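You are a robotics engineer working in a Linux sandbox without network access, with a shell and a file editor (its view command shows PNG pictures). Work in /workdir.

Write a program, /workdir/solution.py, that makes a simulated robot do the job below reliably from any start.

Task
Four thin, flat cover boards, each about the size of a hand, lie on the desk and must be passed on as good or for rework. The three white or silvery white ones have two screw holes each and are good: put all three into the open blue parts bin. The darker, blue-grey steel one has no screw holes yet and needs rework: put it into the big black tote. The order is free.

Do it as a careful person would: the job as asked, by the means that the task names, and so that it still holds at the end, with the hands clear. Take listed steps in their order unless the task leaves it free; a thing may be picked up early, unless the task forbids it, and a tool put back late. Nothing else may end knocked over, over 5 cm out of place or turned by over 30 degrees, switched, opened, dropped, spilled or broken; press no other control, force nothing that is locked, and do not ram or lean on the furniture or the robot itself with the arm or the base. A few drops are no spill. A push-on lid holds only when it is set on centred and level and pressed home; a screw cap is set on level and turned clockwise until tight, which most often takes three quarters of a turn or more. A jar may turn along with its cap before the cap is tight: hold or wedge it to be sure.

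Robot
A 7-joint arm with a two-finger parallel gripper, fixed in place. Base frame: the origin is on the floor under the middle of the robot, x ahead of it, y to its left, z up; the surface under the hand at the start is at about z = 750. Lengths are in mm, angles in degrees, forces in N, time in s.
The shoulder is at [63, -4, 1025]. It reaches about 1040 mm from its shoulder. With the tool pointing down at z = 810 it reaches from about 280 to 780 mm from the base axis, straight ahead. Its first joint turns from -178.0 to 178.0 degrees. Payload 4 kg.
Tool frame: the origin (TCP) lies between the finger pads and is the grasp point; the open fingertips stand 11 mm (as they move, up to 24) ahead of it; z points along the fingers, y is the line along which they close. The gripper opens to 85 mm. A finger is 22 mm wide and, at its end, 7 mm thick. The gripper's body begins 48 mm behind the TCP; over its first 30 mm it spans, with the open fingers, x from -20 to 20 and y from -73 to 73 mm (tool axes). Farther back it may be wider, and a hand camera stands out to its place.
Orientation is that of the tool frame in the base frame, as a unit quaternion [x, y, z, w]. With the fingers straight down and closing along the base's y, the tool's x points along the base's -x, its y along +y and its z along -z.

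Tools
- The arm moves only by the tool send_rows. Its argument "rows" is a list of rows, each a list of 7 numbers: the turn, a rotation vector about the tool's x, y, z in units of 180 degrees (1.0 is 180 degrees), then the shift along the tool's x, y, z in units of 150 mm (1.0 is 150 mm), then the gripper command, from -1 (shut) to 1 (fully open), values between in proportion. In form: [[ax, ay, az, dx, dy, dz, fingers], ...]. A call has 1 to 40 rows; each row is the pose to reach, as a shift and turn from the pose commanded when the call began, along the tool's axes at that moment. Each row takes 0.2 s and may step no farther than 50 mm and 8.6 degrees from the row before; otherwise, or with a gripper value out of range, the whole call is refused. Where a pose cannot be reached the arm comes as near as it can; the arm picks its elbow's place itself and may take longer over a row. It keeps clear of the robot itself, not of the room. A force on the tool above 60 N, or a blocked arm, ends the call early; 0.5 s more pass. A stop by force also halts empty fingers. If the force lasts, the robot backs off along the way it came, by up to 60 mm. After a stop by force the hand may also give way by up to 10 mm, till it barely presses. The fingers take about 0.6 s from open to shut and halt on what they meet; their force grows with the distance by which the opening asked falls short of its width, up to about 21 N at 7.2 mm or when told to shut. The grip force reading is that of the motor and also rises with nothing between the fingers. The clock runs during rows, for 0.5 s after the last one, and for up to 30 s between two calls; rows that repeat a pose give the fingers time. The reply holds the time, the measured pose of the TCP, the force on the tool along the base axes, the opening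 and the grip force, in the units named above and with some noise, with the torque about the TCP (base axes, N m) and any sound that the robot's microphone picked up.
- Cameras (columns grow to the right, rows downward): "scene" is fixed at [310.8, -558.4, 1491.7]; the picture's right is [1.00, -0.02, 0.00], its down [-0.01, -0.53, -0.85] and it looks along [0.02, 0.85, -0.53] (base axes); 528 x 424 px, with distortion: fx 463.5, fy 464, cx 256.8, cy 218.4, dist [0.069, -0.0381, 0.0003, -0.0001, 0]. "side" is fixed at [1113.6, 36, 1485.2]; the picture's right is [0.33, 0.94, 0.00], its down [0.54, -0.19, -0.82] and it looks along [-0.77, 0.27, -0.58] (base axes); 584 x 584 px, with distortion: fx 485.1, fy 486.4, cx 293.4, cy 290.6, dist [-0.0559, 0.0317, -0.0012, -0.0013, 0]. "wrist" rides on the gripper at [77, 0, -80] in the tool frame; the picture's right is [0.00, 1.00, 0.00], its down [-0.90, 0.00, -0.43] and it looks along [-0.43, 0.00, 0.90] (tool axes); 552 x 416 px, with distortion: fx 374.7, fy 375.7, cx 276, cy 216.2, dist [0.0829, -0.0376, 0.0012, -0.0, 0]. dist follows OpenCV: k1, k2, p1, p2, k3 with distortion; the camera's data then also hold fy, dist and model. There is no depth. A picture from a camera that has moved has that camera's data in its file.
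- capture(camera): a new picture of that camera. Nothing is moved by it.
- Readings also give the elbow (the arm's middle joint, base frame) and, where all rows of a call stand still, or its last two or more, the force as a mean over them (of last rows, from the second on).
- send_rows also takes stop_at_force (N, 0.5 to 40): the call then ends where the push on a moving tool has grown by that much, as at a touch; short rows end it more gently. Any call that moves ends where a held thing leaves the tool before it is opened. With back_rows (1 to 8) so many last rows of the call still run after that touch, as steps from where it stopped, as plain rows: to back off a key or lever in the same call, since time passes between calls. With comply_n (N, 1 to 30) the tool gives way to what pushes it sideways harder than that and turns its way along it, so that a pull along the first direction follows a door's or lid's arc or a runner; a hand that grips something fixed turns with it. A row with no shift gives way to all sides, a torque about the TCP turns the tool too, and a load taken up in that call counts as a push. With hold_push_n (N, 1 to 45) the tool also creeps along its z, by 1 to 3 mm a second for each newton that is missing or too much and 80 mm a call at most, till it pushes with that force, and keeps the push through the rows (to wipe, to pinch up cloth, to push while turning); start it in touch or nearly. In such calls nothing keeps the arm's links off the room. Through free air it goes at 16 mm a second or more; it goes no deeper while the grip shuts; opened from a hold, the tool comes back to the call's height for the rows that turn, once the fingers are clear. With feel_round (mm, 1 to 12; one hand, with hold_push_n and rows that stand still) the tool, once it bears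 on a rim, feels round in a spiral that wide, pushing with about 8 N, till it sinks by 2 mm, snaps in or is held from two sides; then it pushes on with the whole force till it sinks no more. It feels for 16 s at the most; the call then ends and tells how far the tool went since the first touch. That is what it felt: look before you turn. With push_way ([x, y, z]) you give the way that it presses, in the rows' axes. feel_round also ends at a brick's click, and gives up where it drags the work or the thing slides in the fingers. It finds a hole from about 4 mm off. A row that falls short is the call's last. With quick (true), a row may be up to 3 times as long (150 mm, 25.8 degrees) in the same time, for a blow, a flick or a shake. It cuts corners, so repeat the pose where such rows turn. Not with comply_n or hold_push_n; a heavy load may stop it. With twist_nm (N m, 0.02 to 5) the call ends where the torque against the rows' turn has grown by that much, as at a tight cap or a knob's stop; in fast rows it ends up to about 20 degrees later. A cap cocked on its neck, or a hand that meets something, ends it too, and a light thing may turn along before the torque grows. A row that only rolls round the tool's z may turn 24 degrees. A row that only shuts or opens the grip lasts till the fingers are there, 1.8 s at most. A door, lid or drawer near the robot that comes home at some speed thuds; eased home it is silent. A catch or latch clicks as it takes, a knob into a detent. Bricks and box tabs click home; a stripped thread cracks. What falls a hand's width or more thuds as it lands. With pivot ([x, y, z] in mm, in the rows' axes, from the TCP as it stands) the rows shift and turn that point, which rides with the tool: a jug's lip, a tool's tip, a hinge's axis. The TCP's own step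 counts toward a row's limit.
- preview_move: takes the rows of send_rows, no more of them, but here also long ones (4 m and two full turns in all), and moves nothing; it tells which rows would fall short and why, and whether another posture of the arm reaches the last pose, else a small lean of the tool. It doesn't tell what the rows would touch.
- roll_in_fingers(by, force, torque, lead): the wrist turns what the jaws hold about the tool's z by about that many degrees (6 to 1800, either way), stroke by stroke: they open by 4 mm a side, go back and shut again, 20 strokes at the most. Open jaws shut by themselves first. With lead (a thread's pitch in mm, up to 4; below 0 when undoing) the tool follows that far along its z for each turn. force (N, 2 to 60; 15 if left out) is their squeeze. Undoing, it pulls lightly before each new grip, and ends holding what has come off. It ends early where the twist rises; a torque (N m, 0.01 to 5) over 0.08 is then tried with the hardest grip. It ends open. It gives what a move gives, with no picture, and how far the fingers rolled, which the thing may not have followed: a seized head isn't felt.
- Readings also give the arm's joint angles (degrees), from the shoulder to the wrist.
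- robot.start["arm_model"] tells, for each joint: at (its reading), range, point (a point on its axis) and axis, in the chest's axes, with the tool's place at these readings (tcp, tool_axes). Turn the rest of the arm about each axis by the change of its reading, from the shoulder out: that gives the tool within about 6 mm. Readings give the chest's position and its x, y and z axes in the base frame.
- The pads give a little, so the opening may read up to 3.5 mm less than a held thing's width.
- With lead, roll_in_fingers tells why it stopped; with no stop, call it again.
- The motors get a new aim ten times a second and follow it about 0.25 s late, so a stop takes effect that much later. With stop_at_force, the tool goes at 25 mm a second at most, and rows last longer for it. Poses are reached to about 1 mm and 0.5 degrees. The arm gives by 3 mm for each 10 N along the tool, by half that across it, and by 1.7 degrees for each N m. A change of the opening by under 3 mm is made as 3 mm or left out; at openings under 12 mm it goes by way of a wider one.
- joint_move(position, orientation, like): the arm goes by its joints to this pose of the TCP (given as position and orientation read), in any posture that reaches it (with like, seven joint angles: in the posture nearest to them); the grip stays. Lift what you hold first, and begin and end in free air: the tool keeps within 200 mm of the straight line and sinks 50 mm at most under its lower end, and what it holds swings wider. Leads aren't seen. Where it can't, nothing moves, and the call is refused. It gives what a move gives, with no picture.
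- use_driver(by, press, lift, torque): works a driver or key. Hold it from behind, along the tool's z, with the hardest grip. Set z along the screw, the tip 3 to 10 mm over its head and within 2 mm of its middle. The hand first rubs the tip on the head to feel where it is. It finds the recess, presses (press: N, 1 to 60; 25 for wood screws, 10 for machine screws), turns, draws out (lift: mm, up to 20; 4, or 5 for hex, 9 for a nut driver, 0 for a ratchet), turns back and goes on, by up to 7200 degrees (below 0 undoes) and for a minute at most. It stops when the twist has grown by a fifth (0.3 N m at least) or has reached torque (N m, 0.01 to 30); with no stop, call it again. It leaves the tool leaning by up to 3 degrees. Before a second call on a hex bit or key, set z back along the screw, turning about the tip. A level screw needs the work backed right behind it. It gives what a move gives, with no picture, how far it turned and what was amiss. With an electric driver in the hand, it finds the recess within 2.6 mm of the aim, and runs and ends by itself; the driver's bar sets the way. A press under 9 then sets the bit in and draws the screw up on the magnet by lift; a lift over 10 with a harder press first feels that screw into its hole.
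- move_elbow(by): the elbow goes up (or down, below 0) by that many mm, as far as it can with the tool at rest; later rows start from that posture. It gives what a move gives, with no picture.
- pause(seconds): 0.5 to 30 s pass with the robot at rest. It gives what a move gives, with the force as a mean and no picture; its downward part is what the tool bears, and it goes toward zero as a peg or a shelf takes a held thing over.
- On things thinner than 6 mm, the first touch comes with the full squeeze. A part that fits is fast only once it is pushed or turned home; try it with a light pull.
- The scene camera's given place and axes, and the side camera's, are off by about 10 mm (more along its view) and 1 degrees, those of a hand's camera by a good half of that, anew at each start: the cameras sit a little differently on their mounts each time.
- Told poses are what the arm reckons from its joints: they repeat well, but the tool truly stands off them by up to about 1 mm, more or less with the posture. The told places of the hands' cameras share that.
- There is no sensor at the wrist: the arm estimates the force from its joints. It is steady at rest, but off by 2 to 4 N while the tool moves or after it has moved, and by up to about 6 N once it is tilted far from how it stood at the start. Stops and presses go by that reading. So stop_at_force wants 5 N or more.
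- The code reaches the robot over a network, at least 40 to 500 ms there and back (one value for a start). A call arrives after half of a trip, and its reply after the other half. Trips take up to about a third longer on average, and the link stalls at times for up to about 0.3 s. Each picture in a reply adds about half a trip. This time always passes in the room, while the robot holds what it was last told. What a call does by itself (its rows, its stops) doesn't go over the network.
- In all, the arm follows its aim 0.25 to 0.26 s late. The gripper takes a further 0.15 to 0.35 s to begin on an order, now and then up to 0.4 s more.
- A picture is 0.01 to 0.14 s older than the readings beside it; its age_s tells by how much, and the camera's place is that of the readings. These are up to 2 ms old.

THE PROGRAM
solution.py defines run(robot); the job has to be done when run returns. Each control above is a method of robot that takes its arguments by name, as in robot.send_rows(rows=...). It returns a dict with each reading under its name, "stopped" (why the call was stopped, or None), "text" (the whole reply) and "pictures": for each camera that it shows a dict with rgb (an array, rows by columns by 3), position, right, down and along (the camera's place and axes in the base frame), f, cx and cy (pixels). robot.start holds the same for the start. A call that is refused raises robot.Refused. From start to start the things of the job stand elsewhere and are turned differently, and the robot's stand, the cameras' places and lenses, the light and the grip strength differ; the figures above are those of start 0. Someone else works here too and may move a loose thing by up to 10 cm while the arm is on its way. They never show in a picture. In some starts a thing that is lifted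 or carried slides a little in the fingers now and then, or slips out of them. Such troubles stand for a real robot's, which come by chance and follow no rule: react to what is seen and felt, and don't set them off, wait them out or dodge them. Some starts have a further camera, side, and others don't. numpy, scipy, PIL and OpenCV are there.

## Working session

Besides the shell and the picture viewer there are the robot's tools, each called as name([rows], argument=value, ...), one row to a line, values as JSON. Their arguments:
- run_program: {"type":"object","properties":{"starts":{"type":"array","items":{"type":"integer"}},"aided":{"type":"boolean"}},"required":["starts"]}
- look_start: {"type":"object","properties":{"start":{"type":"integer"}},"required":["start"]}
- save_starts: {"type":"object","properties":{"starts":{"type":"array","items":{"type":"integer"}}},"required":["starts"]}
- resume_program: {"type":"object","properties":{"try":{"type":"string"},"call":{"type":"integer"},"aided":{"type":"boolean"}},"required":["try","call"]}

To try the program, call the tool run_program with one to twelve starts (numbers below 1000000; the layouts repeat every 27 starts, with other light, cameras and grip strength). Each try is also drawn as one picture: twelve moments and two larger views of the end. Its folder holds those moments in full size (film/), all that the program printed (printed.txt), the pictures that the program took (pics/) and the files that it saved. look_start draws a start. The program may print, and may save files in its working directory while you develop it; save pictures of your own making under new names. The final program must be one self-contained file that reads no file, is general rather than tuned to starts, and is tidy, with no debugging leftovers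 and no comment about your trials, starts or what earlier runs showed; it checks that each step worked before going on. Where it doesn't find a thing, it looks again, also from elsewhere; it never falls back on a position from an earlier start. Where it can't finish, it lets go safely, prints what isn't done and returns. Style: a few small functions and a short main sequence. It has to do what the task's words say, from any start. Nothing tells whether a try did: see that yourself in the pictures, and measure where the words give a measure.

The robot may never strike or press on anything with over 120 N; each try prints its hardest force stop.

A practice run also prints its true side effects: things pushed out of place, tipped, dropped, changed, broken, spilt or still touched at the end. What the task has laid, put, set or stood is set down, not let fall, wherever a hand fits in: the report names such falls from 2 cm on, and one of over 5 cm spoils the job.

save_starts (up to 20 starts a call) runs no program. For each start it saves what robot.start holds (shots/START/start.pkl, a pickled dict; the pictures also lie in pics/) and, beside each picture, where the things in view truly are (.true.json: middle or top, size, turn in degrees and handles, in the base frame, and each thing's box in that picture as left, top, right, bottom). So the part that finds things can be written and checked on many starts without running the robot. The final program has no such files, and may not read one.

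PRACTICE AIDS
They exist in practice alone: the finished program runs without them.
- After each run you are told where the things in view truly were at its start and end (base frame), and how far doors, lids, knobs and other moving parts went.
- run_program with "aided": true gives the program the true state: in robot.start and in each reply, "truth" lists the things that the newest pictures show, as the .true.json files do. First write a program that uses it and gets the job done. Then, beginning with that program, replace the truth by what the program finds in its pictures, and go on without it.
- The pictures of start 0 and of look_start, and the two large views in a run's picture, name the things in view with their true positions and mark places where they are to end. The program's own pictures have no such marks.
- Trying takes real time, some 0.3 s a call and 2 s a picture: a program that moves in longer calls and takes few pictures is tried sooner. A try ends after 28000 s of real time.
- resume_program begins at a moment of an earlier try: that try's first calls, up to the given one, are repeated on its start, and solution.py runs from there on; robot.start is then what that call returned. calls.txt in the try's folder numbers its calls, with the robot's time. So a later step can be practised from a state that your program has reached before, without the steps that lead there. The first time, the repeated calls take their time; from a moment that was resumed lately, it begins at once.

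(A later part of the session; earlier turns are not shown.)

```bash
cd /workdir; ls; cat build.sh; wc -l final.py src/*; sed -n 1,330p final.py
```

```text
br.py
build.sh
cal.py
cal2.py
d1.py
d2.py
d3.py
d4.py
d5.py
d6.py
d7.py
d8.py
e1.py
e2.py
e3.py
e4.py
e5.py
explore_lib.py
final.py
fing.py
geo.py
keep_dev1.py
keep_v20.py
keep_v25.py
layout.py
mont.py
motion_lib.py
ov.py
p1.py
p2.py
p3.py
p4.py
p5.py
p6.py
pics
runs
shots
showlog.py
solution.py
src
start0
sub.py
summ.py
t1.py
t2.py
t3.py
t4.py
t5.py
t6.py
t7.py
t8.py
t9.py
tb.py
tint.py
tp.py
tq.py
v
vp.py
#!/bin/bash
cd /workdir; cat src/a_head.py src/b_see.py src/c_arm.py src/d_plan.py src/e_job.py > final.py
if [ "$1" = final ]; then cp final.py solution.py; else cat final.py src/z_dev.py > solution.py; fi
python -c "import solution" && wc -l final.py
  1037 final.py
    99 src/a_head.py
   385 src/b_see.py
    58 src/c_arm.py
   190 src/d_plan.py
   305 src/e_job.py
    30 src/gather.py
    57 src/z_dev.py
  2161 total
"""Sort four cover boards: those with screw holes go into the blue bin, the blank one into the black tote.

Places on the desk are complex numbers x + iy (base frame, mm). A hand pose is (x, y, z, yaw, lean):
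yaw is the heading of the hand's camera side, and a positive lean tips the wrist towards that side.
"""
from contextlib import suppress
from dataclasses import dataclass, replace
from itertools import combinations, product

import cv2
import numpy as np
from numpy.linalg import norm
from scipy.optimize import least_squares
from scipy.spatial.transform import Rotation, Slerp

DESK, ABOVE = 750, 1060                 # the desk's top, and a level over all that stands on it
AXIS = 60 + 0j                          # where the arm's first joint stands
SHOULDER = np.array([60, 0, 1025])
UPPER_ARM, FOREARM, WRIST = 421, 314, 310
REACH = 729                             # from the shoulder to the wrist joint
NEAR = 620                              # how far out the hand goes for a look while it doesn't know the desk
CAMERA = np.array([77, 0, -80]), np.array([-.43, 0, .9])
PADS = np.array([[-9, -42.5, 10], [-9, 42.5, 10]])   # the open pads' innermost points in the hand's picture
LENGTH, WIDTH, HOLE = 114, 70, 41.5     # a board, and its holes' distance from the middle
WIDE, OPEN, SHUT, NARROW = 85, 80, 58, 16


def turn(degrees):
    return np.exp(1j * np.radians(degrees))


def wrap(degrees, period=360):
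    return (degrees + period / 2) % period - period / 2


def bearing(place):
    return np.angle(place - AXIS, deg=True)


def flat(points):
    return points[..., 0] + 1j * points[..., 1]


def solid(place, *more):
    return np.stack(np.broadcast_arrays(np.real(place), np.imag(place), *more), -1).astype(float)


def pose_at(place, z, yaw, lean=0):
    """A hand pose, with the yaw within half a turn of the arm's own direction."""
    return solid(place, z, bearing(place) + wrap(yaw - bearing(place)), lean)


def turns_of(poses):
    """The tool's orientation at each pose, tipped outward where the arm could not reach or bend so far."""
    poses = np.atleast_2d(poses)
    turns = Rotation.from_euler('ZYX', np.c_[poses[:, 3:], np.full(len(poses), 180)], degrees=True)
    hinge = solid(-1j * turn(bearing(flat(poses))), 0)
    for _ in range(6):
        fingers = turns.apply([0, 0, 1])
        wrist = poses[:, :3] - WRIST * fingers - SHOULDER
        span = norm(wrist, axis=1)
        slope = np.arcsin(wrist[:, 2] / span) - np.arccos(((FOREARM ** 2 + span ** 2 - UPPER_ARM ** 2) / (2 * FOREARM * span)).clip(-1, 1))
        bend = np.arccos((solid(turn(bearing(flat(wrist) + AXIS)) * np.cos(slope), np.sin(slope)) * fingers).sum(1))
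        excess = np.maximum((span - REACH) / WRIST, (bend - np.radians(110)) / 2).clip(0)
        if not excess.any():
            break
        turns = Rotation.from_rotvec(hinge * excess[:, None]) * turns
    return turns


def path_through(poses):
    """Closely spaced poses along a route; each leg swings round the arm's first joint."""
    poses = np.array(poses)
    angle = bearing(flat(poses))
    polar = np.c_[abs(flat(poses) - AXIS), angle, poses[:, 2:]]
    counts = np.ceil(abs(np.diff(poses, axis=0) / [15, 15, 15, 8, 4]).max(1)).astype(int)
    legs = np.vstack([polar[:1]] + [np.linspace(a, b, n + 1)[1:] for a, b, n in zip(polar, polar[1:], counts)])
    return solid(AXIS + legs[:, 0] * turn(legs[:, 1]), *legs[:, 2:].T)


def viewpoint(place, height, twist=0, lean=-25, z=DESK):
    """The pose from which the hand's camera looks at a place at level z from that height above it."""
    yaw = bearing(place) + twist
    offset, along = Rotation.from_euler('ZYX', [yaw, lean, 180], degrees=True).apply(np.array(CAMERA))
    tcp = solid(place, z) + along * height / along[2] - offset
    return pose_at(flat(tcp), tcp[2], yaw, lean)


def at_level(pose, z):
    return np.r_[pose[:2], z, pose[3:]]


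def backed(pose, distance):
    """The pose drawn back along the fingers."""
    return pose - np.r_[turns_of(pose).apply([0, 0, distance])[0], 0, 0]


def twist_of(pose):
    return abs(pose[3] - bearing(flat(pose)))


# ---------------------------------------------------------------- seeing

@dataclass
class View:
    """A picture, the camera that took it, and the pixels that no finger hides."""
    rgb: np.ndarray
    lens: tuple
    place: np.ndarray
    axes: np.ndarray
    free: np.ndarray

    @classmethod
    def of(cls, picture):
        lens = picture['f'], picture.get('fy', picture['f']), picture['cx'], picture['cy'], *picture.get('dist', [0] * 5)
        axes = np.array([picture['right'], picture['down'], picture['along']])
        return cls(picture['rgb'], lens, np.array(picture['position']), axes, np.ones(picture['rgb'].shape[:2], np.uint8))

    def pixels(self, points):
        fx, fy, cx, cy, k1, k2, p1, p2, k3 = self.lens
        local = (points - self.place) @ self.axes.T
        x, y = (np.clip(local[..., i] / local[..., 2].clip(1), -1, 1) for i in (0, 1))
        r = x * x + y * y
        gain = 1 + r * (k1 + r * (k2 + r * k3))
        return np.stack([fx * (x * gain + 2 * p1 * x * y + p2 * (r + 2 * x * x)) + cx,
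                         fy * (y * gain + 2 * p2 * x * y + p1 * (r + 2 * y * y)) + cy], -1)

    def laid(self, sheet, z):
        """The colours seen at a sheet's cells if it lies at height z, and which cells are in sight."""
        pixels = self.pixels(solid(sheet.places, z)).astype(np.float32)
        colours = cv2.remap(self.rgb.astype(np.float32), pixels, None, cv2.INTER_LINEAR, borderMode=cv2.BORDER_REPLICATE)
        return colours, cv2.remap(self.free, pixels, None, cv2.INTER_NEAREST) > 0

    @property
    def bright(self):
        """The brightness of the lightest large surface, which is the desk."""
        return np.percentile(self.rgb[self.free > 0], 90)

    @property
    def desk(self):
        """The colour of the bare desk."""
        colours = self.rgb[self.free > 0][::7]
        return np.median(colours[np.argsort(abs(colours.mean(1) - .88 * self.bright))[:len(colours) // 4]], 0) + 1

    def balanced(self, white):
        """The same view in a light in which that colour is a light grey."""
        return replace(self, rgb=self.rgb * np.float32(158 / white))

    def hide(self, points):
        cv2.fillConvexPoly(self.free, cv2.convexHull(self.pixels(points).astype(np.int32)), 0)

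    def moved(self, error):
        """The same view from a camera that is shifted (mm) and turned (degrees) on its mount."""
        axes = Rotation.from_rotvec(error[3:], degrees=True).as_matrix() @ self.axes
        return replace(self, place=self.place + error[:3] @ self.axes, axes=axes)


class Sheet:
    """A square grid of places, on which patterns of sample points are matched against maps."""

    def __init__(self, middle, radius, cell):
        ticks = np.arange(-radius, radius, cell)
        self.cell, self.places = cell, middle + ticks + 1j * ticks[:, None]

    def read(self, values, places):
        cells = (np.asarray(places) - self.places[0, 0]) / self.cell
        where = solid(cells.reshape(-1, cells.shape[-1] if cells.ndim else 1)).astype(np.float32)
        return cv2.remap(values.astype(np.float32), where, None, cv2.INTER_LINEAR).reshape(cells.shape)

    def scan(self, pattern, yaws):
        """For each cell, the best score of a pattern there, and the yaw that gives it."""
        scores = np.zeros((len(yaws), *self.places.shape), np.float32)
        for score, yaw in zip(scores, yaws):
            for values, points, weight in pattern(yaw):
                kernel = kernel_of(points * turn(yaw) / self.cell)
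                score += weight * cv2.filter2D(values, -1, kernel, borderType=cv2.BORDER_CONSTANT)
        return scores.max(0), np.asarray(yaws)[scores.argmax(0)]

    def settle(self, layers, place, yaw, shift, swing):
        """Move a pattern to where it fits best nearby; return its place, yaw and score."""
        steps = np.array(list(product(np.linspace(-1, 1, 9), repeat=3)))
        for scale in (1, .3, .1):
            places, yaws = place + flat(steps) * shift * scale, yaw + steps[:, 2] * swing * scale
            scores = sum(weight * self.read(values, places[:, None] + points.ravel() * turn(yaws)[:, None]).mean(1)
                         for values, points, weight in layers) - 1e-4 * norm(steps, axis=1)
            place, yaw = places[scores.argmax()], yaws[scores.argmax()]
        return place, yaw, scores.max()


def outline(length, width, count=16):
    """Points along a rectangle's sides: the two long ones, then the two ends."""
    t = np.linspace(-.46, .46, count)
    return np.array([t * length + .5j * width, t * length - .5j * width, t * width * 1j + length / 2, t * width * 1j - length / 2])


def patch(length, width, count=7):
    t = np.linspace(-.5, .5, count)
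    return (t * length + 1j * width * t[:, None]).ravel()


def kernel_of(offsets):
    """A filter kernel that takes the mean over those offsets (in cells)."""
    cells = np.round(solid(offsets.ravel())).astype(int)
    half = abs(cells).max()
    kernel = np.zeros((2 * half + 1, 2 * half + 1), np.float32)
    np.add.at(kernel, (cells[:, 1] + half, cells[:, 0] + half), 1 / len(cells))
    return kernel


def blur(values, sigma):
    return cv2.GaussianBlur(values, (0, 0), sigma)


def spread(values, cells):
    return cv2.dilate(values.astype(np.float32), np.ones((cells, cells), np.uint8))


class Edges:
    """The straight, sharp edges of a picture, laid on a sheet at one height."""

    def __init__(self, view, sheet, z):
        self.sheet, self.maps = sheet, {}
        self.colours, seen = view.laid(sheet, z)
        self.seen = spread(~seen, 5) == 0
        self.grain = max(.9, .9 * (view.place[2] - z) / view.lens[0] / sheet.cell)
        logs = np.log(self.colours + 20)
        shade = blur(np.dstack([logs.mean(2), 1.5 * (logs[..., 2] - logs[..., 0])]), self.grain)
        self.gy, self.gx = np.gradient(shade, axis=(0, 1)) * self.seen[..., None]
        self.strength = np.sqrt((self.gx ** 2 + self.gy ** 2).sum(2))
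        self.bright, self.desk = view.bright, view.desk
        noise = np.percentile(self.strength[self.seen], 30) if self.seen.any() else 1
        self.scale = .55 * spread(self.strength, 2 * round(2 * self.grain) + 1) + .5 * noise + 1e-4

    def along(self, yaw):
        """How clearly, from 0 to 1, an edge runs through each cell in that direction."""
        yaw = 3 * round(yaw / 3) % 180
        if yaw not in self.maps:
            way = turn(yaw)
            line = kernel_of(np.linspace(-9, 9, 40) * way / self.sheet.cell)
            step = cv2.filter2D(self.gy * np.float32(way.real) - self.gx * np.float32(way.imag), -1, line)
            step = cv2.magnitude(*cv2.split(step))
            self.maps[yaw] = np.where(self.seen, (step - blur(step, 3 * self.grain)).clip(0) / self.scale, np.float32(.15))
        return self.maps[yaw]

    def rectangle(self, yaw):
        """The layers that score a board's outline."""
        sides = outline(LENGTH, WIDTH)
        return [(blur(spread(self.along(yaw + 90 * i), 3), .7), sides[2 * i:2 * i + 2], .5) for i in (0, 1)]

    def spots(self, place, yaw):
        """Depth and place of the darkest small spot at each of a board's hole places that is in sight."""
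        grey, size = blur(self.colours.mean(2), .7), 2 * round(5 / self.sheet.cell) + 1
        depth = 1 - grey / cv2.morphologyEx(grey, cv2.MORPH_CLOSE, np.ones((size, size), np.uint8)).clip(1)
        spots = []
        for expected in place + np.array([HOLE, -HOLE]) * turn(yaw):
            near = abs(self.sheet.places - expected) < 7
            if near.any() and self.seen[near].all():
                weights = (depth[near] - .4 * depth[near].max()).clip(0) + 1e-9
                spots.append((depth[near].max(), np.average(self.sheet.places[near], weights=weights)))
        return spots

    def marks(self, place, yaw):
        """How clearly each side of a board shows, for the sides that are in sight."""
        marks, slips = [], np.linspace(-2.5, 2.5, 11)[:, None]
        for side, across in zip(outline(LENGTH, WIDTH, 24), (1j, 1j, 1, 1)):
            side = side[self.sheet.read(self.seen, place + side * turn(yaw)) > .99]
            if len(side) > 7:
                values = self.sheet.read(self.along(yaw + 90 * (across == 1)), place + (side + slips * across) * turn(yaw))
                marks.append(np.median(values, axis=1).max())
        return np.array(marks)

    def board(self, place, yaw, shift=4, swing=3):
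        """The best guess at a board near that place and yaw; its score tells whether it is one."""
        place, yaw, _ = self.sheet.settle(self.rectangle(yaw), place, yaw, shift, swing)
        marks, spots = self.marks(place, yaw), self.spots(place, yaw)
        inside = place + patch(LENGTH - 20, WIDTH - 20, 11) * turn(yaw)
        colour = np.array([np.median(self.sheet.read(self.colours[..., i], inside)) for i in range(3)])
        light = colour.min() > .5 * self.bright
        smooth = np.percentile(self.sheet.read(self.strength, inside), 75) < .04
        score = np.prod(marks.clip(.05)) ** (1 / len(marks)) if len(marks) > 1 and spots and light and smooth else 0
        holes = np.array([spot for depth, spot in spots if depth > .11])
        if len(holes) == 2 and abs(abs(holes[0] - holes[1]) - 2 * HOLE) < 5:
            return Board(holes.mean(), yaw + wrap(np.angle(holes[0] - holes[1], deg=True) - yaw), True, 1.4 * score, holes)
        good = bool(spots) and np.mean([depth for depth, _ in spots]) > .09
        red, _, blue = np.log((colour + 1) / self.desk)
        return Board(place, yaw, good, score, None, len(marks) == 4 and len(spots) == 2 and not good, 3 * red - 2 * blue)


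@dataclass
class Board:
    place: complex
    yaw: float
    good: bool
    score: float
    holes: np.ndarray = None
    whole: bool = True
    pallor: float = 0       # above zero if lighter and less blue than the desk

    def apart(self, place, yaw):
        """How far another pose is from this board's, counting its turn as well."""
        return abs(place - self.place) + 2 * abs(wrap(yaw - self.yaw, 180))

    def lies_on(self, other):
        """Of two boards that overlap, the upper is the steel one, which is moved first, or else the clearer one."""
        points = (self.place + patch(LENGTH, WIDTH, 15) * turn(self.yaw) - other.place) * turn(-other.yaw)
        overlap = np.any((abs(points.real) < LENGTH / 2 - 3) & (abs(points.imag) < WIDTH / 2 - 3))
        return overlap and (other.good, self.score) > (self.good, other.score)


def distinct(boards):
    """The clearest sighting of each board."""
    kept = []
    for board in sorted(boards, key=lambda board: -board.score):
        if all(other.apart(board.place, board.yaw) > 55 for other in kept):
            kept.append(board)
    return kept


def measure(view, board, z, shift, swing):
    """The board as the view shows it at level z, within `shift` and `swing` of where it is thought to lie."""
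    return Edges(view, Sheet(board.place, 80 + shift, 1), z).board(board.place, board.yaw, shift, swing)


def find_boards(view):
    """All boards that lie flat in the picture."""
    height = view.place[2] - DESK
    sheet = Sheet(flat(view.place - view.axes[2] * height / view.axes[2, 2]), min(.9 * height, 400), np.clip(height / 220, 1, 2))
    edges = Edges(view, sheet, DESK + 4)
    scores, yaws = sheet.scan(edges.rectangle, np.arange(0, 180, 3.))
    scores *= blur(edges.colours.min(2), 10 / sheet.cell) > .4 * edges.bright
```

```bash
cd /workdir; sed -n 330,700p final.py
```

```text
    scores *= blur(edges.colours.min(2), 10 / sheet.cell) > .4 * edges.bright
    guesses = []
    while len(guesses) < 24 and scores.max() > .3:
        peak = np.unravel_index(scores.argmax(), scores.shape)
        guesses.append(edges.board(sheet.places[peak], yaws[peak]))
        scores[abs(sheet.places - sheet.places[peak]) < 12] = 0
        scores[guesses[-1].apart(sheet.places, yaws) < 50 * (guesses[-1].score > .65)] = 0
    return distinct(board for board in guesses if board.whole and board.score > (.6 if board.good else .53))


def pad_misfit(shots):
    """How far the pads stand in the picture from where a given mount error would put them.

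    The shots are views with the hand open, each with the pads' places; the pads alone are dark in all of them.
    """
    view, pads = shots[0]
    dark = np.max([view.rgb.mean(2) / view.bright for view, _ in shots], 0) < .35
    told, edges = view.pixels(pads).astype(int), []
    for (column, row), inward in zip(told, (1, -1)):
        found = np.flatnonzero(dark[row - 50:row + 50].sum(0) > 6)
        edges.append(inward * (inward * found[abs(found - column) < 40] + .5).max(initial=-1e4))
    clear = (abs(edges - told[:, 0]) < 37) & (len(shots) > 2)
    return lambda error: (view.moved(error).pixels(pads)[:, 0] - edges)[clear]


def mount_error(sightings, pads):
    """How the hand's camera is off its told place, from the finger pads and from screw holes seen in several pictures."""
    def on_desk(error):
        views = [view.moved(error) for view, _, _ in sightings]
        rays = [directions @ view.axes for view, (_, directions, _) in zip(views, sightings)]
        return np.array([flat(view.place + ray * (DESK + 5 - view.place[2]) / ray[:, 2:]) for view, ray in zip(views, rays)])

    def misfit(error):
        holes = on_desk(error)
        gaps = np.array([holes[i] - holes[j, ::order] for i, j, order in pairs]).ravel()
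        return np.r_[gaps.real, gaps.imag, abs(holes[:, 0] - holes[:, 1]) - 2 * HOLE, pads(error), error[:3] / 8, error[3:]]

    if not sightings:
        return np.zeros(6)
    told = on_desk(np.zeros(6))
    pairs = [(i, j, order) for i, j in combinations(range(len(told)), 2) for order in (1, -1)
             if sightings[i][2] == sightings[j][2] and abs(told[i] - told[j, ::order]).max() < 24]
    return least_squares(misfit, np.zeros(6), loss='soft_l1', f_scale=.7).x


def blue(rgb):
    return (rgb[..., 2] > 1.6 * rgb[..., 0] + 12) & (rgb[..., 2] > rgb[..., 1])


def purple(rgb):
    return np.minimum(rgb[..., 0], rgb[..., 2]) > 1.1 * rgb[..., 1] + 5


def black(rgb):
    return rgb.max(-1) < 75


def rim(colour, z, length, width):
    return [(colour, z, outline(length - 10, width - 10), .5), (colour, z, outline(length + 10, width + 10), -.5),
            (colour, z, outline(length - 30, width - 30), .5), (colour, z, outline(length + 30, width + 30), -.5)]


LOOKS = {   # colour, height, points in the thing's own axes, weight
    'bin': rim(blue, DESK + 85, 250, 190),
    'tote': rim(black, DESK + 168, 336, 252),
    'monitor': [(blue, DESK + 85, patch(20, 600, 12) + 15, 1), (blue, DESK + 85, patch(20, 600, 12) - 15, -1)],
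    'drill': [(purple, DESK + 193, patch(66, 44) - 17, .25), (purple, DESK + 193, outline(86, 46) - 7, .25),
              (purple, DESK + 193, outline(108, 66) - 7, -.5), (purple, DESK + 55, patch(80, 54) + 4, .2),
              (black, DESK + 193, patch(26, 20) + 88, .3), (black, DESK + 193, outline(44, 56)[:2] + 88, -.2)],
}


def locate(name, views, sheet, allowed=True):
    """Place, yaw and score of a thing: its colours must show at its points in all the views that see them."""
    radius = abs(sheet.places - AXIS)
    allowed = allowed & (radius > 350) & (radius < (REACH if name == 'drill' else 900))
    maps = {}
    for colour, z in {layer[:2] for layer in LOOKS[name]}:
        laid = [view.laid(sheet, z) for view in views]
        share = sum(colour(rgb) & seen for rgb, seen in laid) / (sum(seen for _, seen in laid) + .2)
        maps[colour, z] = blur((share ** 2).astype(np.float32), .7)
    layers = [(maps[colour, z], points, weight) for colour, z, points, weight in LOOKS[name]]
    scores, yaws = sheet.scan(lambda yaw: layers, np.arange(0, 360, 4.))
    peak = np.unravel_index((scores * allowed).argmax(), scores.shape)
    return sheet.settle(layers, sheet.places[peak], yaws[peak], 2 * sheet.cell, 4)


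INSPECT = {     # level looked at, camera's height over it, fewest looks
    'drill': (DESK + 170, 310, 2), 'bin': (DESK, 490, 1), 'tote': (DESK, 560, 1),
}
CLEAR, FAINT = .45, .33     # scores of a thing that shows clearly, and of one that only just shows


def find_monitor(views, bin_spot, sheet):
    """The monitor's face, which is as blue as the bin."""
    views = [replace(view, free=view.free.copy()) for view in views]
    corners = bin_spot[0] + patch(270, 210, 2) * turn(bin_spot[1])
    for view in views:
        if abs(flat(view.place) - bin_spot[0]) < 550:
            view.hide(np.vstack([solid(corners, DESK), solid(corners, DESK + 95)]))
    *spot, score = locate('monitor', views, sheet)
    return {'monitor': spot} if score > .2 else {}


def fixed_view(picture, state):
    """The fixed camera's view, without the pixels that the arm hides."""
    view, tcp = View.of(picture), np.array(state['position'])
    joints = [SHOULDER - [0, 0, 250], SHOULDER, state['elbow'], tcp - Rotation.from_quat(state['orientation']).apply([0, 0, WRIST]), tcp]
    ball = 75 * np.vstack([np.eye(3), -np.eye(3), .58 * np.array(list(product((1, -1), repeat=3)))])
    for start, end in zip(joints, joints[1:]):
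        view.hide(np.vstack([start + ball, end + ball]))
    return view.balanced(view.desk)


def wrist_view(picture, state):
    view = View.of(picture)
    tool, half = Rotation.from_quat(state['orientation']), state['grip_width'] / 2
    for side in (1, -1):
        finger = [(x, side * (half + y), z) for x, y, z in product((-14, 14), (-4, 12), (20, -10))]
        finger += [(x, side * (half + y), -25) for x, y in product((-24, 24), (-4, 40))]
        view.hide(tool.apply(finger) + state['position'])
    view.free[:9] = 0
    return view


class Eyes:
    """The hand's camera, which calibrates itself on the desk's colour, the fingers and the screw holes that it sees."""

    def __init__(self, arm):
        self.arm, self.error, self.touches = arm, np.zeros(6), 0
        self.told, self.whites, self.shots, self.sightings = [], [], [], []

    @property
    def views(self):
        return [view.moved(self.error) for view in self.told]

    def look(self):
        view = wrist_view(self.arm.robot.capture(camera='wrist')['pictures']['wrist'], self.arm.state)
        self.whites.append(view.desk)
        self.told.append(view.balanced(np.median(self.whites, 0)))
        if not self.shots or self.arm.state['grip_width'] > WIDE - 1 and len(self.shots) < 10:
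            self.shots.append((self.told[-1], self.arm.position + self.arm.orientation.apply(PADS)))
        return self.told[-1].moved(self.error)

    def learn(self, boards):
        """Take in the holes of the newest picture; they are matched with those seen since a board was last touched."""
        view = self.told[-1].moved(self.error)
        self.sightings += [(self.told[-1], (solid(board.holes, DESK + 4) - view.place) @ view.axes.T, self.touches)
                           for board in boards if board.holes is not None]
        self.error = mount_error(self.sightings, pad_misfit(self.shots))

    def track(self, board, shift, swing):
        """A fresh, close measurement of a board that should lie where it was last seen."""
        self.learn([measure(self.look(), board, DESK + 4, shift, swing)])
        return measure(self.told[-1].moved(self.error), board, DESK + 4, shift, swing)


class Arm:
    """Sends paths to the robot and keeps its last readings."""

    def __init__(self, robot):
        self.robot, self.state, self.opening = robot, robot.start, WIDE
        place, wound = flat(self.position), self.state['joint angles'][6]
        yaw = np.angle(flat(self.orientation.apply([1, 0, 0])), deg=True)
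        self.pose = solid(place, self.position[2], yaw - 360 * round((yaw - bearing(place) - wound) / 360), 0)

    @property
    def position(self):
        return np.array(self.state['position'])

    @property
    def orientation(self):
        return Rotation.from_quat(self.state['orientation'])

    @property
    def askew(self):
        """Whether the elbow has swung so far aside that the first joint may run into its end."""
        return abs(self.state['joint angles'][2]) > 45

    def straighten(self):
        """Draw the hand in, high over the desk, and go by the joints into the posture with the elbow up."""
        ahead = bearing(flat(self.pose))
        pose = pose_at(AXIS + 380 * turn(ahead), ABOVE + 90, self.pose[3])
        self.follow([at_level(self.pose, pose[2]), pose])
        for twist in (0, (pose[3] - ahead).clip(-160, 160)):
            pose[3] = ahead + twist
            with suppress(self.robot.Refused):
                self.state = self.robot.joint_move(position=pose[:3].tolist(), orientation=turns_of(pose).as_quat()[0].tolist(),
                                                   like=[ahead, 10, 0, 75, 0, 95, twist])
                self.pose = pose
                break

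    def follow(self, route, step=35, rest=1, **guard):
        """Go through the poses in rows of at most `step` mm; tell whether nothing stopped the arm."""
        path = path_through([self.pose, *route])
        path = path[1:] if len(path) > 1 else path
        places = np.vstack([self.position, path[:, :3]])
        turns = Rotation.concatenate([Rotation.from_quat([self.state['orientation']]), turns_of(path)])
        spans = np.maximum(norm(np.diff(places, axis=0), axis=1) / step, (turns[:-1].inv() * turns[1:]).magnitude() / .13)
        marks = np.r_[0, np.cumsum(spans + 1e-6)]
        times = np.r_[np.linspace(0, marks[-1], int(marks[-1]) + 2)[1:], [marks[-1]] * rest]
        places, turns = np.transpose([np.interp(times, marks, column) for column in places.T]), Slerp(marks, turns)(times)
        for part in np.array_split(np.arange(len(times)), -(-len(times) // 40)):
            back = self.orientation.inv()
            rows = np.c_[(back * turns[part]).as_rotvec() / np.pi, back.apply(places[part] - self.position) / 150,
                         np.full(len(part), self.opening / 42.5 - 1)]
            self.state = self.robot.send_rows(rows=rows.tolist(), **guard)
            if self.state['stopped'] or norm(self.position - places[part[-1]]) > 10:
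                miss = norm(path[:, :3] - self.position, axis=1) + 100 * (turns_of(path) * self.orientation.inv()).magnitude()
                self.pose = np.r_[self.position, path[miss.argmin(), 3:]]
                return False
        self.pose = path[-1]
        return True


# ---------------------------------------------------------------- planning

def walls(length, width, height, thick):
    return [box for side in (.5, -.5) for box in ((side * (length - thick), thick, width, 0, height),
                                                  (side * (width - thick) * 1j, length, thick, 0, height))]


SHAPES = {  # boxes: middle in the thing's own axes, length, width, bottom and top over the desk
    'bin': walls(250, 190, 90, 6),
    'tote': walls(336, 252, 170, 12),
    'monitor': [(30, 60, 1400, 60, 520)],
    'drill': [(3, 110, 78, 0, 64), (-3, 86, 44, 60, 170), (-21, 134, 58, 163, 238), (77, 66, 48, 168, 218), (126, 40, 14, 186, 200)],
}
BOARD = [(0, LENGTH, WIDTH, -20, 20)]
OFFSETS = 32, -32, 40, -40, 20, -20     # where along a board it may be gripped
HOLDERS = {True: ('bin', 90, 4), False: ('tote', 170, 7)}   # name, rim and floor over the desk


def boxes_of(shape, place, yaw):
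    return [(place + middle * turn(yaw), turn(-yaw), np.array([length, width, top - bottom]) / 2, DESK + (top + bottom) / 2)
            for middle, length, width, bottom, top in shape]


def gaps(boxes, points):
    """The distance from each point to the nearest box; below zero inside one."""
    nearest = np.full(points.shape[:-1], 500.)
    for middle, unturn, half, level in boxes:
        beyond = abs(solid((flat(points) - middle) * unturn, points[..., 2] - level)) - half
        nearest = np.minimum(nearest, norm(beyond.clip(0), axis=-1) + beyond.max(-1).clip(max=0))
    return nearest


def hand(opening, offset=None):
    """Balls (x, y, z, radius in the tool's axes) that cover the hand, and a held board even if it swings down."""
    balls = [(0, 0, -z, 42) for z in range(100, 280, 35)] + [(0, 0, -WRIST, 62), (-38, 0, -92, 28), (80, 0, -92, 30)]
    for side in (1, -1):
        balls += [(0, side * (opening / 2 + 6), z, 14) for z in (4, -14)]
        balls += [(x, side * (opening / 2 + 17), z, 16) for x in (-8, 8) for z in (-35, -55)]
        balls += [(0, side * 48, -78, 20), (0, side * 15, -72, 30), (52, side * 25, -150, 29)]
        if offset is not None:
            for x in (offset - 45, offset, offset + 45):
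                balls += [(x, side * 22, 14, 16), (.65 * x, side * 22, 14 + .76 * x * np.sign(offset), 16)]
    return np.array(balls, float)


class Scene:
    """What stands on the desk, and where the desk is bare."""

    def __init__(self, things, views):
        self.things = things
        self.boxes = [box for name in things for box in boxes_of(SHAPES[name], *things[name])]
        self.holders = boxes_of([(0, 250, 190, -20, 20)], *things['bin']) + boxes_of([(0, 336, 252, -20, 20)], *things['tote'])
        self.sheet = Sheet((things['bin'][0] + things['tote'][0]) / 2, 700, 3)
        laid = [(view.laid(self.sheet, DESK), view.bright) for view in views]
        light = sum((rgb.min(2) > .62 * bright) & seen for (rgb, seen), bright in laid)
        self.bare = light > .35 * sum(seen for (_, seen), _ in laid)
        top = (self.bare | (gaps(self.holders, solid(self.sheet.places, DESK)) < 0)).astype(np.uint8)
        top = cv2.morphologyEx(top, cv2.MORPH_CLOSE, cv2.getStructuringElement(cv2.MORPH_ELLIPSE, (41, 41)))
        self.inland = cv2.distanceTransform(top, cv2.DIST_L2, 5) * self.sheet.cell
        self.offsets = {good: [offset for offset in OFFSETS if berth(self, good, offset)[1] > 8] or OFFSETS[:1] for good in HOLDERS}

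    def room(self, path, balls):
        """The hand's clearance at each pose of a path."""
        points = path[:, None, :3] + balls[:, :3] @ turns_of(path).as_matrix().transpose(0, 2, 1)
        return (gaps(self.boxes, points) - balls[:, 3]).min(1)

    def on_desk(self, place):
        return self.sheet.read(self.inland, place) > 5 and gaps(self.holders, solid(place, DESK)) > 0

    def clutter(self, places):
        return 1 - self.sheet.read(self.bare, places).mean()


@dataclass
class Grip:
    """A way to take a board across its width, `offset` short of its middle so that a slip only tilts it."""
    board: Board
    flip: int
    offset: int
    opening: int
    merit: float = 0

    def pose(self, z):
        yaw = self.board.yaw + self.flip
        return pose_at(self.board.place - self.offset * turn(yaw), z, yaw)


def berth(scene, good, offset, twist=0):
    """The pose that lays a held board in its holder with the most room, and that room."""
    name, _, floor = HOLDERS[good]
    place, yaw = scene.things[name]
    options = []
    for flip, shift in product((0, 180) if good else (90, 270), (0, 12, -12, 24, -24, 30, -30)):
        pose = pose_at(place + (shift - offset) * turn(yaw + flip), DESK + floor + 16, yaw + flip)
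        room = scene.room(path_through([pose, at_level(pose, ABOVE)]), hand(OPEN, offset)).min()
        cost = abs(shift) / 4 + abs(pose[3] - bearing(flat(pose)) - twist) / 40 + 100 * (twist_of(pose) > 160)
        options.append((min(room, 25) - cost, room, pose))
    return max(options, key=lambda option: option[0])[:0:-1]


def comfort(scene, pose, opening, others):
    """How well an upright hand fits at a pose on the desk among the other boards; None if it doesn't."""
    tips = flat(pose) + (patch(22, 7, 4) + np.array([[1j], [-1j]]) * (opening / 2 + 3.5)) * turn(pose[3])
    gap = gaps([box for other in others for box in boxes_of(BOARD, other.place, other.yaw)], solid(tips, DESK)).min()
    if twist_of(pose) > 160 or not 300 < abs(flat(pose) - AXIS) < REACH - 5 or gap < 3:
        return None
    room = scene.room(path_through([pose, at_level(pose, ABOVE)]), hand(opening)).min()
    return min(room, 35) + 2 * min(gap, 8) - twist_of(pose) / 30 - 25 * scene.clutter(tips) if room > 14 else None


def best_grip(scene, board, boards, failed=()):
    """The grip on a board with the most room around an upright hand, or None."""
    others, grips = [other for other in boards if other is not board], []
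    for flip, offset, opening in product((0, 180), scene.offsets[board.good], (OPEN, OPEN - 3)):
        grip = Grip(board, flip, offset, opening)
        pose = grip.pose(DESK + 13)
        fit, misses = comfort(scene, pose, opening, others), sum(abs(place - flat(pose)) < 15 for place in failed)
        if fit is not None and misses < 2:
            grip.merit = fit - abs(abs(offset) - 32) - 8 * (offset < 0) - 3 * (OPEN - opening) - 25 * misses
            grips.append(grip)
    return max(grips, key=lambda grip: grip.merit, default=None)


def best_trestle(scene, grip, others):
    """The pose that lays a held board across another one with the fingers just beside that, or None."""
    start, options = grip.pose(DESK), []
    for under, side in product(others, (90, -90)):
        place = under.place + (WIDTH / 2 + 18) * turn(under.yaw + side)
        pose = pose_at(place, DESK + 21, under.yaw + side + 180 * (grip.offset > 0))
        body = place + (grip.offset + patch(LENGTH, WIDTH)) * turn(pose[3])
        fit = comfort(scene, pose, OPEN, others)
        if fit is not None and under.good and gaps(scene.boxes, solid(body, DESK + 8)).min() > 10:
            brink = (60 - scene.sheet.read(scene.inland, body).min()).clip(0)
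            options.append((fit - abs(place - flat(start)) / 15 - abs(pose[3] - start[3]) / 12 - 60 * scene.clutter(body) - brink / 2, pose))
    return max(options, key=lambda option: option[0])[1] if options else None


def best_shift(scene, board, boards, failed):
    """Short slides over bare desk after which the board can be gripped, the best first."""
    others = [other for other in boards if other is not board]
    boxes = scene.boxes + [box for other in others for box in boxes_of(BOARD, other.place, other.yaw)]
    body = board.place + patch(LENGTH, WIDTH, 9) * turn(board.yaw)
    options = []
    for distance, heading in product((30, 60, 90, 130), range(0, 360, 20)):
        shift = distance * turn(heading)
        trail = body + shift * np.linspace(0, 1, 7)[:, None]
        gap = gaps(boxes, solid(trail, DESK + 2)).min(1)
        inland = scene.sheet.read(scene.inland, trail.mean(1))
        if inland.min() < min(inland[0] - 3, 60) or gap[-1] < 5:
            continue
        grip = best_grip(scene, replace(board, place=board.place + shift), others, failed)
        if grip:
            rubbing = max(min(gap[0], 4) - gap.min(), 0)
            options.append((grip.merit - distance / 8 - 6 * rubbing - 150 * scene.clutter(trail[2:]), shift))
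    return [shift for _, shift in sorted(options, key=lambda option: -option[0])]
```

```bash
cd /workdir; sed -n 700,1040p final.py
```

```text
def best_slide(scene, board, shift):
    """The way in, the way out and the room of a hand that presses on the board and shifts it."""
    options = []
    for yaw, lean, offset in product(range(0, 360, 30), (0, 15, -15, 30, -30), (0, 25, -25)):
        tip = pose_at(board.place + offset * turn(board.yaw), DESK + 5, yaw, lean)
        start = backed(tip, 24)
        end = pose_at(flat(start) + shift, start[2], yaw, lean)
        if max(twist_of(start), twist_of(end)) < 150:
            ways = [[pose, backed(pose, 170), at_level(backed(pose, 170), ABOVE)] for pose in (start, end)]
            room = scene.room(path_through(ways[0][::-1] + ways[1]), hand(NARROW)).min()
            options.append((min(room, 40) - abs(lean) / 4 - abs(offset) / 4 - twist_of(start) / 25, *ways, room))
    return max(options, key=lambda option: option[0])[1:]


def best_route(scene, start, goal, offset=None):
    """Up, across and down with room to spare; a held board stays low and well inside the desk's edge."""
    balls, options = hand(OPEN, offset), []
    asides = [0] if offset is None else [0, *(size * turn(heading) for size in (70, 140) for heading in range(0, 360, 45))]
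    for level, aside in product(range(DESK + 70, ABOVE + 61, 45), asides):
        rise = at_level(start, max(start[2], level)) + solid(aside, 0, 0, 0)
        route = [at_level(start, start[2] + 30)] * bool(aside) + [rise, at_level(goal, max(goal[2], level)), goal]
        path = path_through([start, *route])
        room = scene.room(path, balls)
        cost = len(path) + ((40 - room).clip(0) ** 2).sum() / 60
        if offset is not None:
            height = path[:, 2] - DESK
            inland = scene.sheet.read(scene.inland, flat(path) + offset * turn(path[:, 3]))
            cost += (height / 200 + (50 + .35 * height - inland).clip(0) / 10).sum()
        if room.min() > min(room[0], room[-1], 10) - 2:
            options.append((cost, route))
    return min(options, key=lambda option: option[0])[1] if options else None


# ---------------------------------------------------------------- the job

class Job:
    """The steps of the job; each one tells whether it worked."""

    def __init__(self, robot):
        self.arm = Arm(robot)
        self.eyes = Eyes(self.arm)
        self.scene, self.stale = None, False    # the map of the desk, and whether the hand has met something not on it
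        self.held = None                        # the grip on the board in the hand
        self.left = {True: 3, False: 1}         # how many good boards and how many others are still to go
        self.sighted, self.expected = [], []    # the boards seen in the survey, and places where boards should be
        self.failed = []                        # places where a grip has missed
        self.steel, self.fallen = 0j, False     # where the steel board lay, and whether a good one has fallen since

    def travel(self, goal, step=38):
        """Go to a pose round all known things; take up again if the arm falls short on the way."""
        offset = self.held.offset if self.held else None
        for _ in range(4):
            if self.arm.askew and not self.held and self.arm.pose[2] > ABOVE - 20:
                self.arm.straighten()
            route = best_route(self.scene, self.arm.pose, goal, offset) if self.scene else [goal]
            if route and self.arm.follow(route, step):
                return True
            if not route or self.arm.state['stopped']:
                self.stale |= not self.held
                break
        return False

    def approach(self, route):
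        """Go in close and slowly, and stop at the first touch."""
        free = self.arm.follow(route, step=5, stop_at_force=12)
        self.stale |= not free
        return free

    def view_from(self, pose):
        """A picture from that pose, or from where the hand is if there is no room for it there."""
        if pose is not self.arm.pose and (not self.scene or self.scene.room(pose[None], hand(WIDE)).min() > 20):
            self.arm.opening = WIDE
            self.travel(pose)
        return self.eyes.look()

    def look_from(self, pose):
        """The boards on the desk that show from that pose."""
        boards = [board for board in find_boards(self.view_from(pose)) if not self.scene or self.scene.on_desk(board.place)]
        self.eyes.learn(boards)
        self.sighted += boards
        return boards

    def discover(self):
        """Sweep the part of the desk that the fixed camera faces, and find the bin, the tote and the drill."""
        fixed = fixed_view(self.arm.robot.capture(camera='scene')['pictures']['scene'], self.arm.state)
        ahead = bearing(flat(fixed.place + fixed.axes[2] * (DESK - fixed.place[2]) / fixed.axes[2, 2]))
        wide, found = Sheet(AXIS + 400 * turn(ahead), 800, 6), dict.fromkeys(INSPECT, (0, None))
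        allowed = {name: abs(wrap(bearing(wide.places) - ahead)) < 80 for name in INSPECT}
        for sweep in ((20, -8, -36), (-64, -22, 6, 34), (48, -50)):
            missing = [name for name in INSPECT if found[name][0] < CLEAR]
            for swing in sweep if missing else ():
                self.look_from(viewpoint(AXIS + 600 * turn(ahead + swing), 470, lean=-35))
            for name in missing:
                guess, _, _ = locate(name, [fixed] + self.eyes.views, wide, allowed[name])
                found[name] = max(found[name], self.inspect(name, guess), key=lambda sight: sight[0])
                allowed[name] &= abs(wide.places - guess) > 60
        return {name: place for name, (score, place) in found.items() if score > FAINT}

    def inspect(self, name, place):
        """Look at a thing from above, and from other sides until it shows clearly; return its score and place."""
        z, height, least = INSPECT[name]
        for count, twist in enumerate((0, 50, -50), 1):
            pose = viewpoint(place, height, twist, -32 - np.clip(abs(place - AXIS) - 660, 0, 160) / 12, z)
            self.look_from(pose_at(AXIS + min(abs(flat(pose) - AXIS), NEAR) * turn(bearing(flat(pose))), *pose[2:]))
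            place, _, score = locate(name, self.eyes.views, Sheet(place, 300, 4))
            if count >= least and score > CLEAR or score < .2:
                break
        return score, place

    def survey(self):
        """Map the desk anew; tell whether both holders were found."""
        self.travel(at_level(self.arm.pose, max(self.arm.pose[2], ABOVE)))
        self.eyes.told, self.sighted = [], []
        places = self.discover()
        self.stale = False
        if 'bin' not in places or 'tote' not in places:
            return False
        middle = .6 * places['bin'] + .4 * places['tote']
        self.look_from(viewpoint(middle - 60 * turn(bearing(middle)), 470, 120, -10))
        views = self.eyes.views
        things = {name: locate(name, views, Sheet(place, 260, 3))[:2] for name, place in places.items()}
        things.update(find_monitor(views, things['bin'], Sheet(middle, 600, 5)))
        self.scene = Scene(things, views)
        self.expected = [board.place for board in distinct(self.sighted) if self.scene.on_desk(board.place)]
        return True

    def search(self):
        """The boards that lie on the desk; while some are missing it is looked over closely and from several sides."""
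        first, last = (bearing(self.scene.things[name][0]) for name in ('bin', 'tote'))
        spots = [AXIS + radius * turn(first + share * (last - first)) for share in (.4, 0, .75, -.3) for radius in (400, 600)]
        looks = [(np.mean(self.expected or spots[0]), 430, 0)]
        looks += [(place, 300, twist) for place in self.expected[::-1] for twist in (0, 100, -100)]
        looks += [(place, 430, twist) for twist in (0, 100, -100) for place in spots]
        boards = []
        for count, (place, height, twist) in enumerate(looks, 1):
            if all(abs(place - board.place) > 10 for board in boards):
                boards = distinct(boards + self.look_from(viewpoint(place, height, twist)))
            if len(boards) >= sum(self.left.values()) or boards and count >= len(looks) - 2 * len(spots):
                break
        self.expected = [board.place for board in boards]
        return boards

    def misses(self, board):
        return sum(abs(place - board.place) < 48 for place in self.failed)

    def lower(self, z, force, slack):
        """Sink until the hand bears on something; feel again, harder, if that comes more than `slack` above z."""
        for limit in (force, force + 3, force + 7):
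            holding = self.holding()
            self.arm.follow([at_level(self.arm.pose, z - 7)], step=4, stop_at_force=limit)
            if self.arm.position[2] < z + slack or holding and not self.holding():
                break
        return self.arm.position[2] - z

    def holding(self):
        return abs(self.arm.state['grip_width'] - WIDTH) < 3.5

    def set_fingers(self, opening, rise=0):
        self.arm.opening = opening
        self.arm.follow([at_level(self.arm.pose, self.arm.position[2] + rise)], rest=4)

    def withdraw(self, level=ABOVE):
        """Lift the empty hand, gently while it is near what it has left."""
        self.held = None
        if self.arm.pose[2] < DESK + 60:
            self.arm.follow([at_level(self.arm.pose, self.arm.pose[2] + 25)], step=10, rest=0)
        self.travel(at_level(self.arm.pose, max(self.arm.pose[2], level)))

    def pick(self, grip):
        """Come down on a board, checking twice that it still lies there, and shut the fingers on it."""
        self.arm.opening = grip.opening
        for height, shift, swing in ((170, 10, 5), (38, 4, 2)):
            pose = grip.pose(DESK + height)
            if not (self.travel(pose) if height > 100 else self.approach([pose])):
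                return False
            seen = self.eyes.track(grip.board, shift, swing)
            if height < 100 and not grip.board.good:
                seen.good = False
            if seen.score < (.55 if seen.good != grip.board.good else .28):
                return False
            grip.board = seen
        self.eyes.touches += 1
        self.arm.follow([grip.pose(DESK + 30)], step=5)
        return self.pinch(grip)

    def pinch(self, grip):
        """Sink the open fingers to the desk, shut them and lift the board a little."""
        if self.lower(DESK + 13, 6, 1.8) > 8:
            return False
        self.set_fingers(SHUT, rise=1.5)
        if not self.holding():
            self.set_fingers(grip.opening, rise=2)
            return False
        self.held = grip
        self.arm.follow([at_level(self.arm.pose, DESK + 45)], step=10, rest=0)
        return True

    def deepen(self, grip, others):
        """The thin board sits only in the very fingertips: rest it on another board and take it again, deeper."""
        pose = best_trestle(self.scene, grip, others)
        if pose is not None and self.holding() and self.bring_down(pose, DESK + 46):
            kept = self.holding()
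            self.set_fingers(OPEN - 2)
            if kept:
                self.pinch(grip)

    def tip_over(self, pose):
        """A board that has swung down stands on its end; draw the hand back over that end so that it lies down."""
        way, z = np.sign(self.held.offset) * solid(turn(pose[3]), 0, 0, 0), self.arm.position[2]
        arc = [at_level(pose + ahead * way, z + rise) for ahead, rise in ((0, 8), (35, 8), (35, 0), (5, -6), (-20, -22))]
        self.arm.follow([*arc, at_level(pose, pose[2] + 25)], step=4, stop_at_force=25)

    def bring_down(self, pose, clear):
        """Carry the held board over a pose and lower it there; tell whether it is down."""
        if not (self.travel(at_level(pose, clear), step=30) and self.holding()):
            return False
        self.arm.follow([at_level(pose, pose[2] + 25)], step=5, rest=0, stop_at_force=12)
        if self.holding() and 70 < self.arm.position[2] - pose[2] < 115:
            self.tip_over(pose)
        if self.holding():
            self.lower(pose[2], 7, 14)
        return self.arm.position[2] < pose[2] + 28 or not self.holding()

    def leave(self, pose, offset):
        """Let go of a board that is down at a pose, rise, and see whether it lies there."""
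        self.set_fingers(OPEN - 2)
        board, z = Board(flat(pose) + offset * turn(pose[3]), pose[3], True, 0), min(self.arm.position[2] - pose[2], 10) + pose[2] - 12
        self.withdraw(DESK + 230)
        for lookout in (self.arm.pose, viewpoint(board.place, 470, lean=-35)):
            view = self.view_from(lookout)
            if any(measure(view, board, z, shift, 6).score > .35 for shift in (5, 12, 30)):
                return True
        return False

    def lay_back(self):
        """Lay the held board where it came from, or else on whatever is under the hand."""
        if not self.bring_down(self.held.pose(DESK + 16), DESK + 100) and self.holding():
            self.lower(DESK + 16, 7, ABOVE)
        self.set_fingers(OPEN - 2)
        self.withdraw()

    def face_down(self, board, boards):
        """Whether a board without holes is a good one that has turned over in a fall."""
        if not self.fallen or abs(board.place - self.steel) < 20 and self.left[False]:
            return False
        return not self.left[False] or board.pallor > .05 or any(abs(other.place - self.steel) < 20 for other in boards if not other.good)

    def deliver(self, grip, good, others):
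        """Take a board to its holder. If it can't go in it is laid back; if it slips out it is looked for."""
        if not self.pick(grip):
            self.failed.append(flat(grip.pose(DESK)))
            return self.withdraw()
        good = good or grip.board.good
        self.expected = [place for place in self.expected if abs(place - grip.board.place) > 30]
        if not good:
            self.deepen(grip, others)
        pose, _ = berth(self.scene, good, grip.offset, self.arm.pose[3] - bearing(flat(self.arm.pose)))
        if self.holding() and self.bring_down(pose, DESK + HOLDERS[good][1] + 60) and self.leave(pose, grip.offset):
            self.left[good] = max(self.left[good] - 1, 0)
            self.failed.clear()
        elif self.holding():
            self.lay_back()
            self.stale = True
        else:
            self.fallen |= good
            self.expected.append(flat(self.arm.pose))
        self.withdraw()

    def slide(self, board, boards):
        """Press on a board that can't be gripped where it lies and slide it to where it can."""
        for shift in best_shift(self.scene, board, boards, self.failed)[:4]:
            way_in, way_out, room = best_slide(self.scene, board, shift)
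            if room > 10:
                break
        else:
            return False
        self.arm.opening = NARROW
        self.eyes.touches += 1
        hover = at_level(way_in[0], way_in[0][2] + 22)
        if self.travel(way_in[2]) and self.approach([way_in[1], hover]) and self.lower(way_in[0][2], 6, 9) < 16:
            press = dict(hold_push_n=9, push_way=self.arm.orientation.inv().apply([0, 0, -1]).tolist())
            self.arm.follow([self.arm.pose], rest=4, **press)
            self.arm.follow([at_level(way_out[0], self.arm.position[2])], step=6, **press)
        way = min(way_in, way_out, key=lambda way: norm(way[0][:3] - self.arm.position))
        self.arm.follow([at_level(self.arm.pose, self.arm.pose[2] + 12), *way[1:]], step=20)
        return True

    def grip_on(self, board, boards):
        """The best grip on a board; if need be, the fingers may stand on one that lies under it."""
        beside = [other for other in boards if not board.lies_on(other)]
        return best_grip(self.scene, board, boards, self.failed) or best_grip(self.scene, board, beside, self.failed)

    def handle(self, free, boards):
        """Deliver the free board that is easiest to grip, the steel one first; if none can be gripped, slide one."""
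        if not self.fallen:
            self.steel = next((board.place for board in boards if not board.good), self.steel)
        if len(boards) == 2:    # the last good board stays as a rest for the steel one
            free = [board for board in free if not board.good] or free
        grips = [grip for board in free if self.misses(board) < 3 and (grip := self.grip_on(board, boards))]
        if grips:
            grip = max(grips, key=lambda grip: (not grip.board.good, grip.merit))
            others = [board for board in boards if board is not grip.board]
            return self.deliver(grip, not grip.board.good and self.face_down(grip.board, others), others)
        board = min(free, key=self.misses)
        self.failed += [board.place] * (1 if self.slide(board, boards) else 3)

    def sort(self):
        """Handle boards until none shows on the desk."""
        for _ in range(24):
            if self.stale:
                self.survey()
            boards = self.search()
            free = [board for board in boards if self.misses(board) < 6 and not any(other.lies_on(board) for other in boards)]
            if not free:
                break
            self.handle(free, boards)

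    def finish(self):
        """Lay down whatever is still in the hand, and tell what isn't done."""
        if self.held and self.holding():
            with suppress(self.arm.robot.Refused):
                self.lay_back()
        for good, count in self.left.items():
            if count:
                print(f'Not done: {count} board(s) not seen into the {HOLDERS[good][0]}.')


def run(robot):
    job = Job(robot)
    try:
        if job.survey():
            job.sort()
    except robot.Refused as refusal:
        print('The robot refused a move:', refusal)
    finally:
        job.finish()
```

```bash
cd /workdir; ./build.sh final; cmp final.py solution.py && echo same; python -m pyflakes solution.py 2>&1 | head; grep -n "open(\|truth\|pickle\|print(" solution.py; md5sum solution.py; cp solution.py keep_v33.py; ls runs | tail -5; python - <<'E'
for n in range(4000,4030): print(n, n%27, end='; ')
E
```

```text
1037 final.py
same
python3.13: No module named pyflakes
1026:                print(f'Not done: {count} board(s) not seen into the {HOLDERS[good][0]}.')
1035:        print('The robot refused a move:', refusal)
26ee5a0eb67515f2c2af8d35c995e5e9  solution.py
032_start3025
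032_start3043
032_start3056
032_start3069
032_start3077
4000 4; 4001 5; 4002 6; 4003 7; 4004 8; 4005 9; 4006 10; 4007 11; 4008 12; 4009 13; 4010 14; 4011 15; 4012 16; 4013 17; 4014 18; 4015 19; 4016 20; 4017 21; 4018 22; 4019 23; 4020 24; 4021 25; 4022 26; 4023 0; 4024 1; 4025 2; 4026 3; 4027 4; 4028 5; 4029 6; 
```

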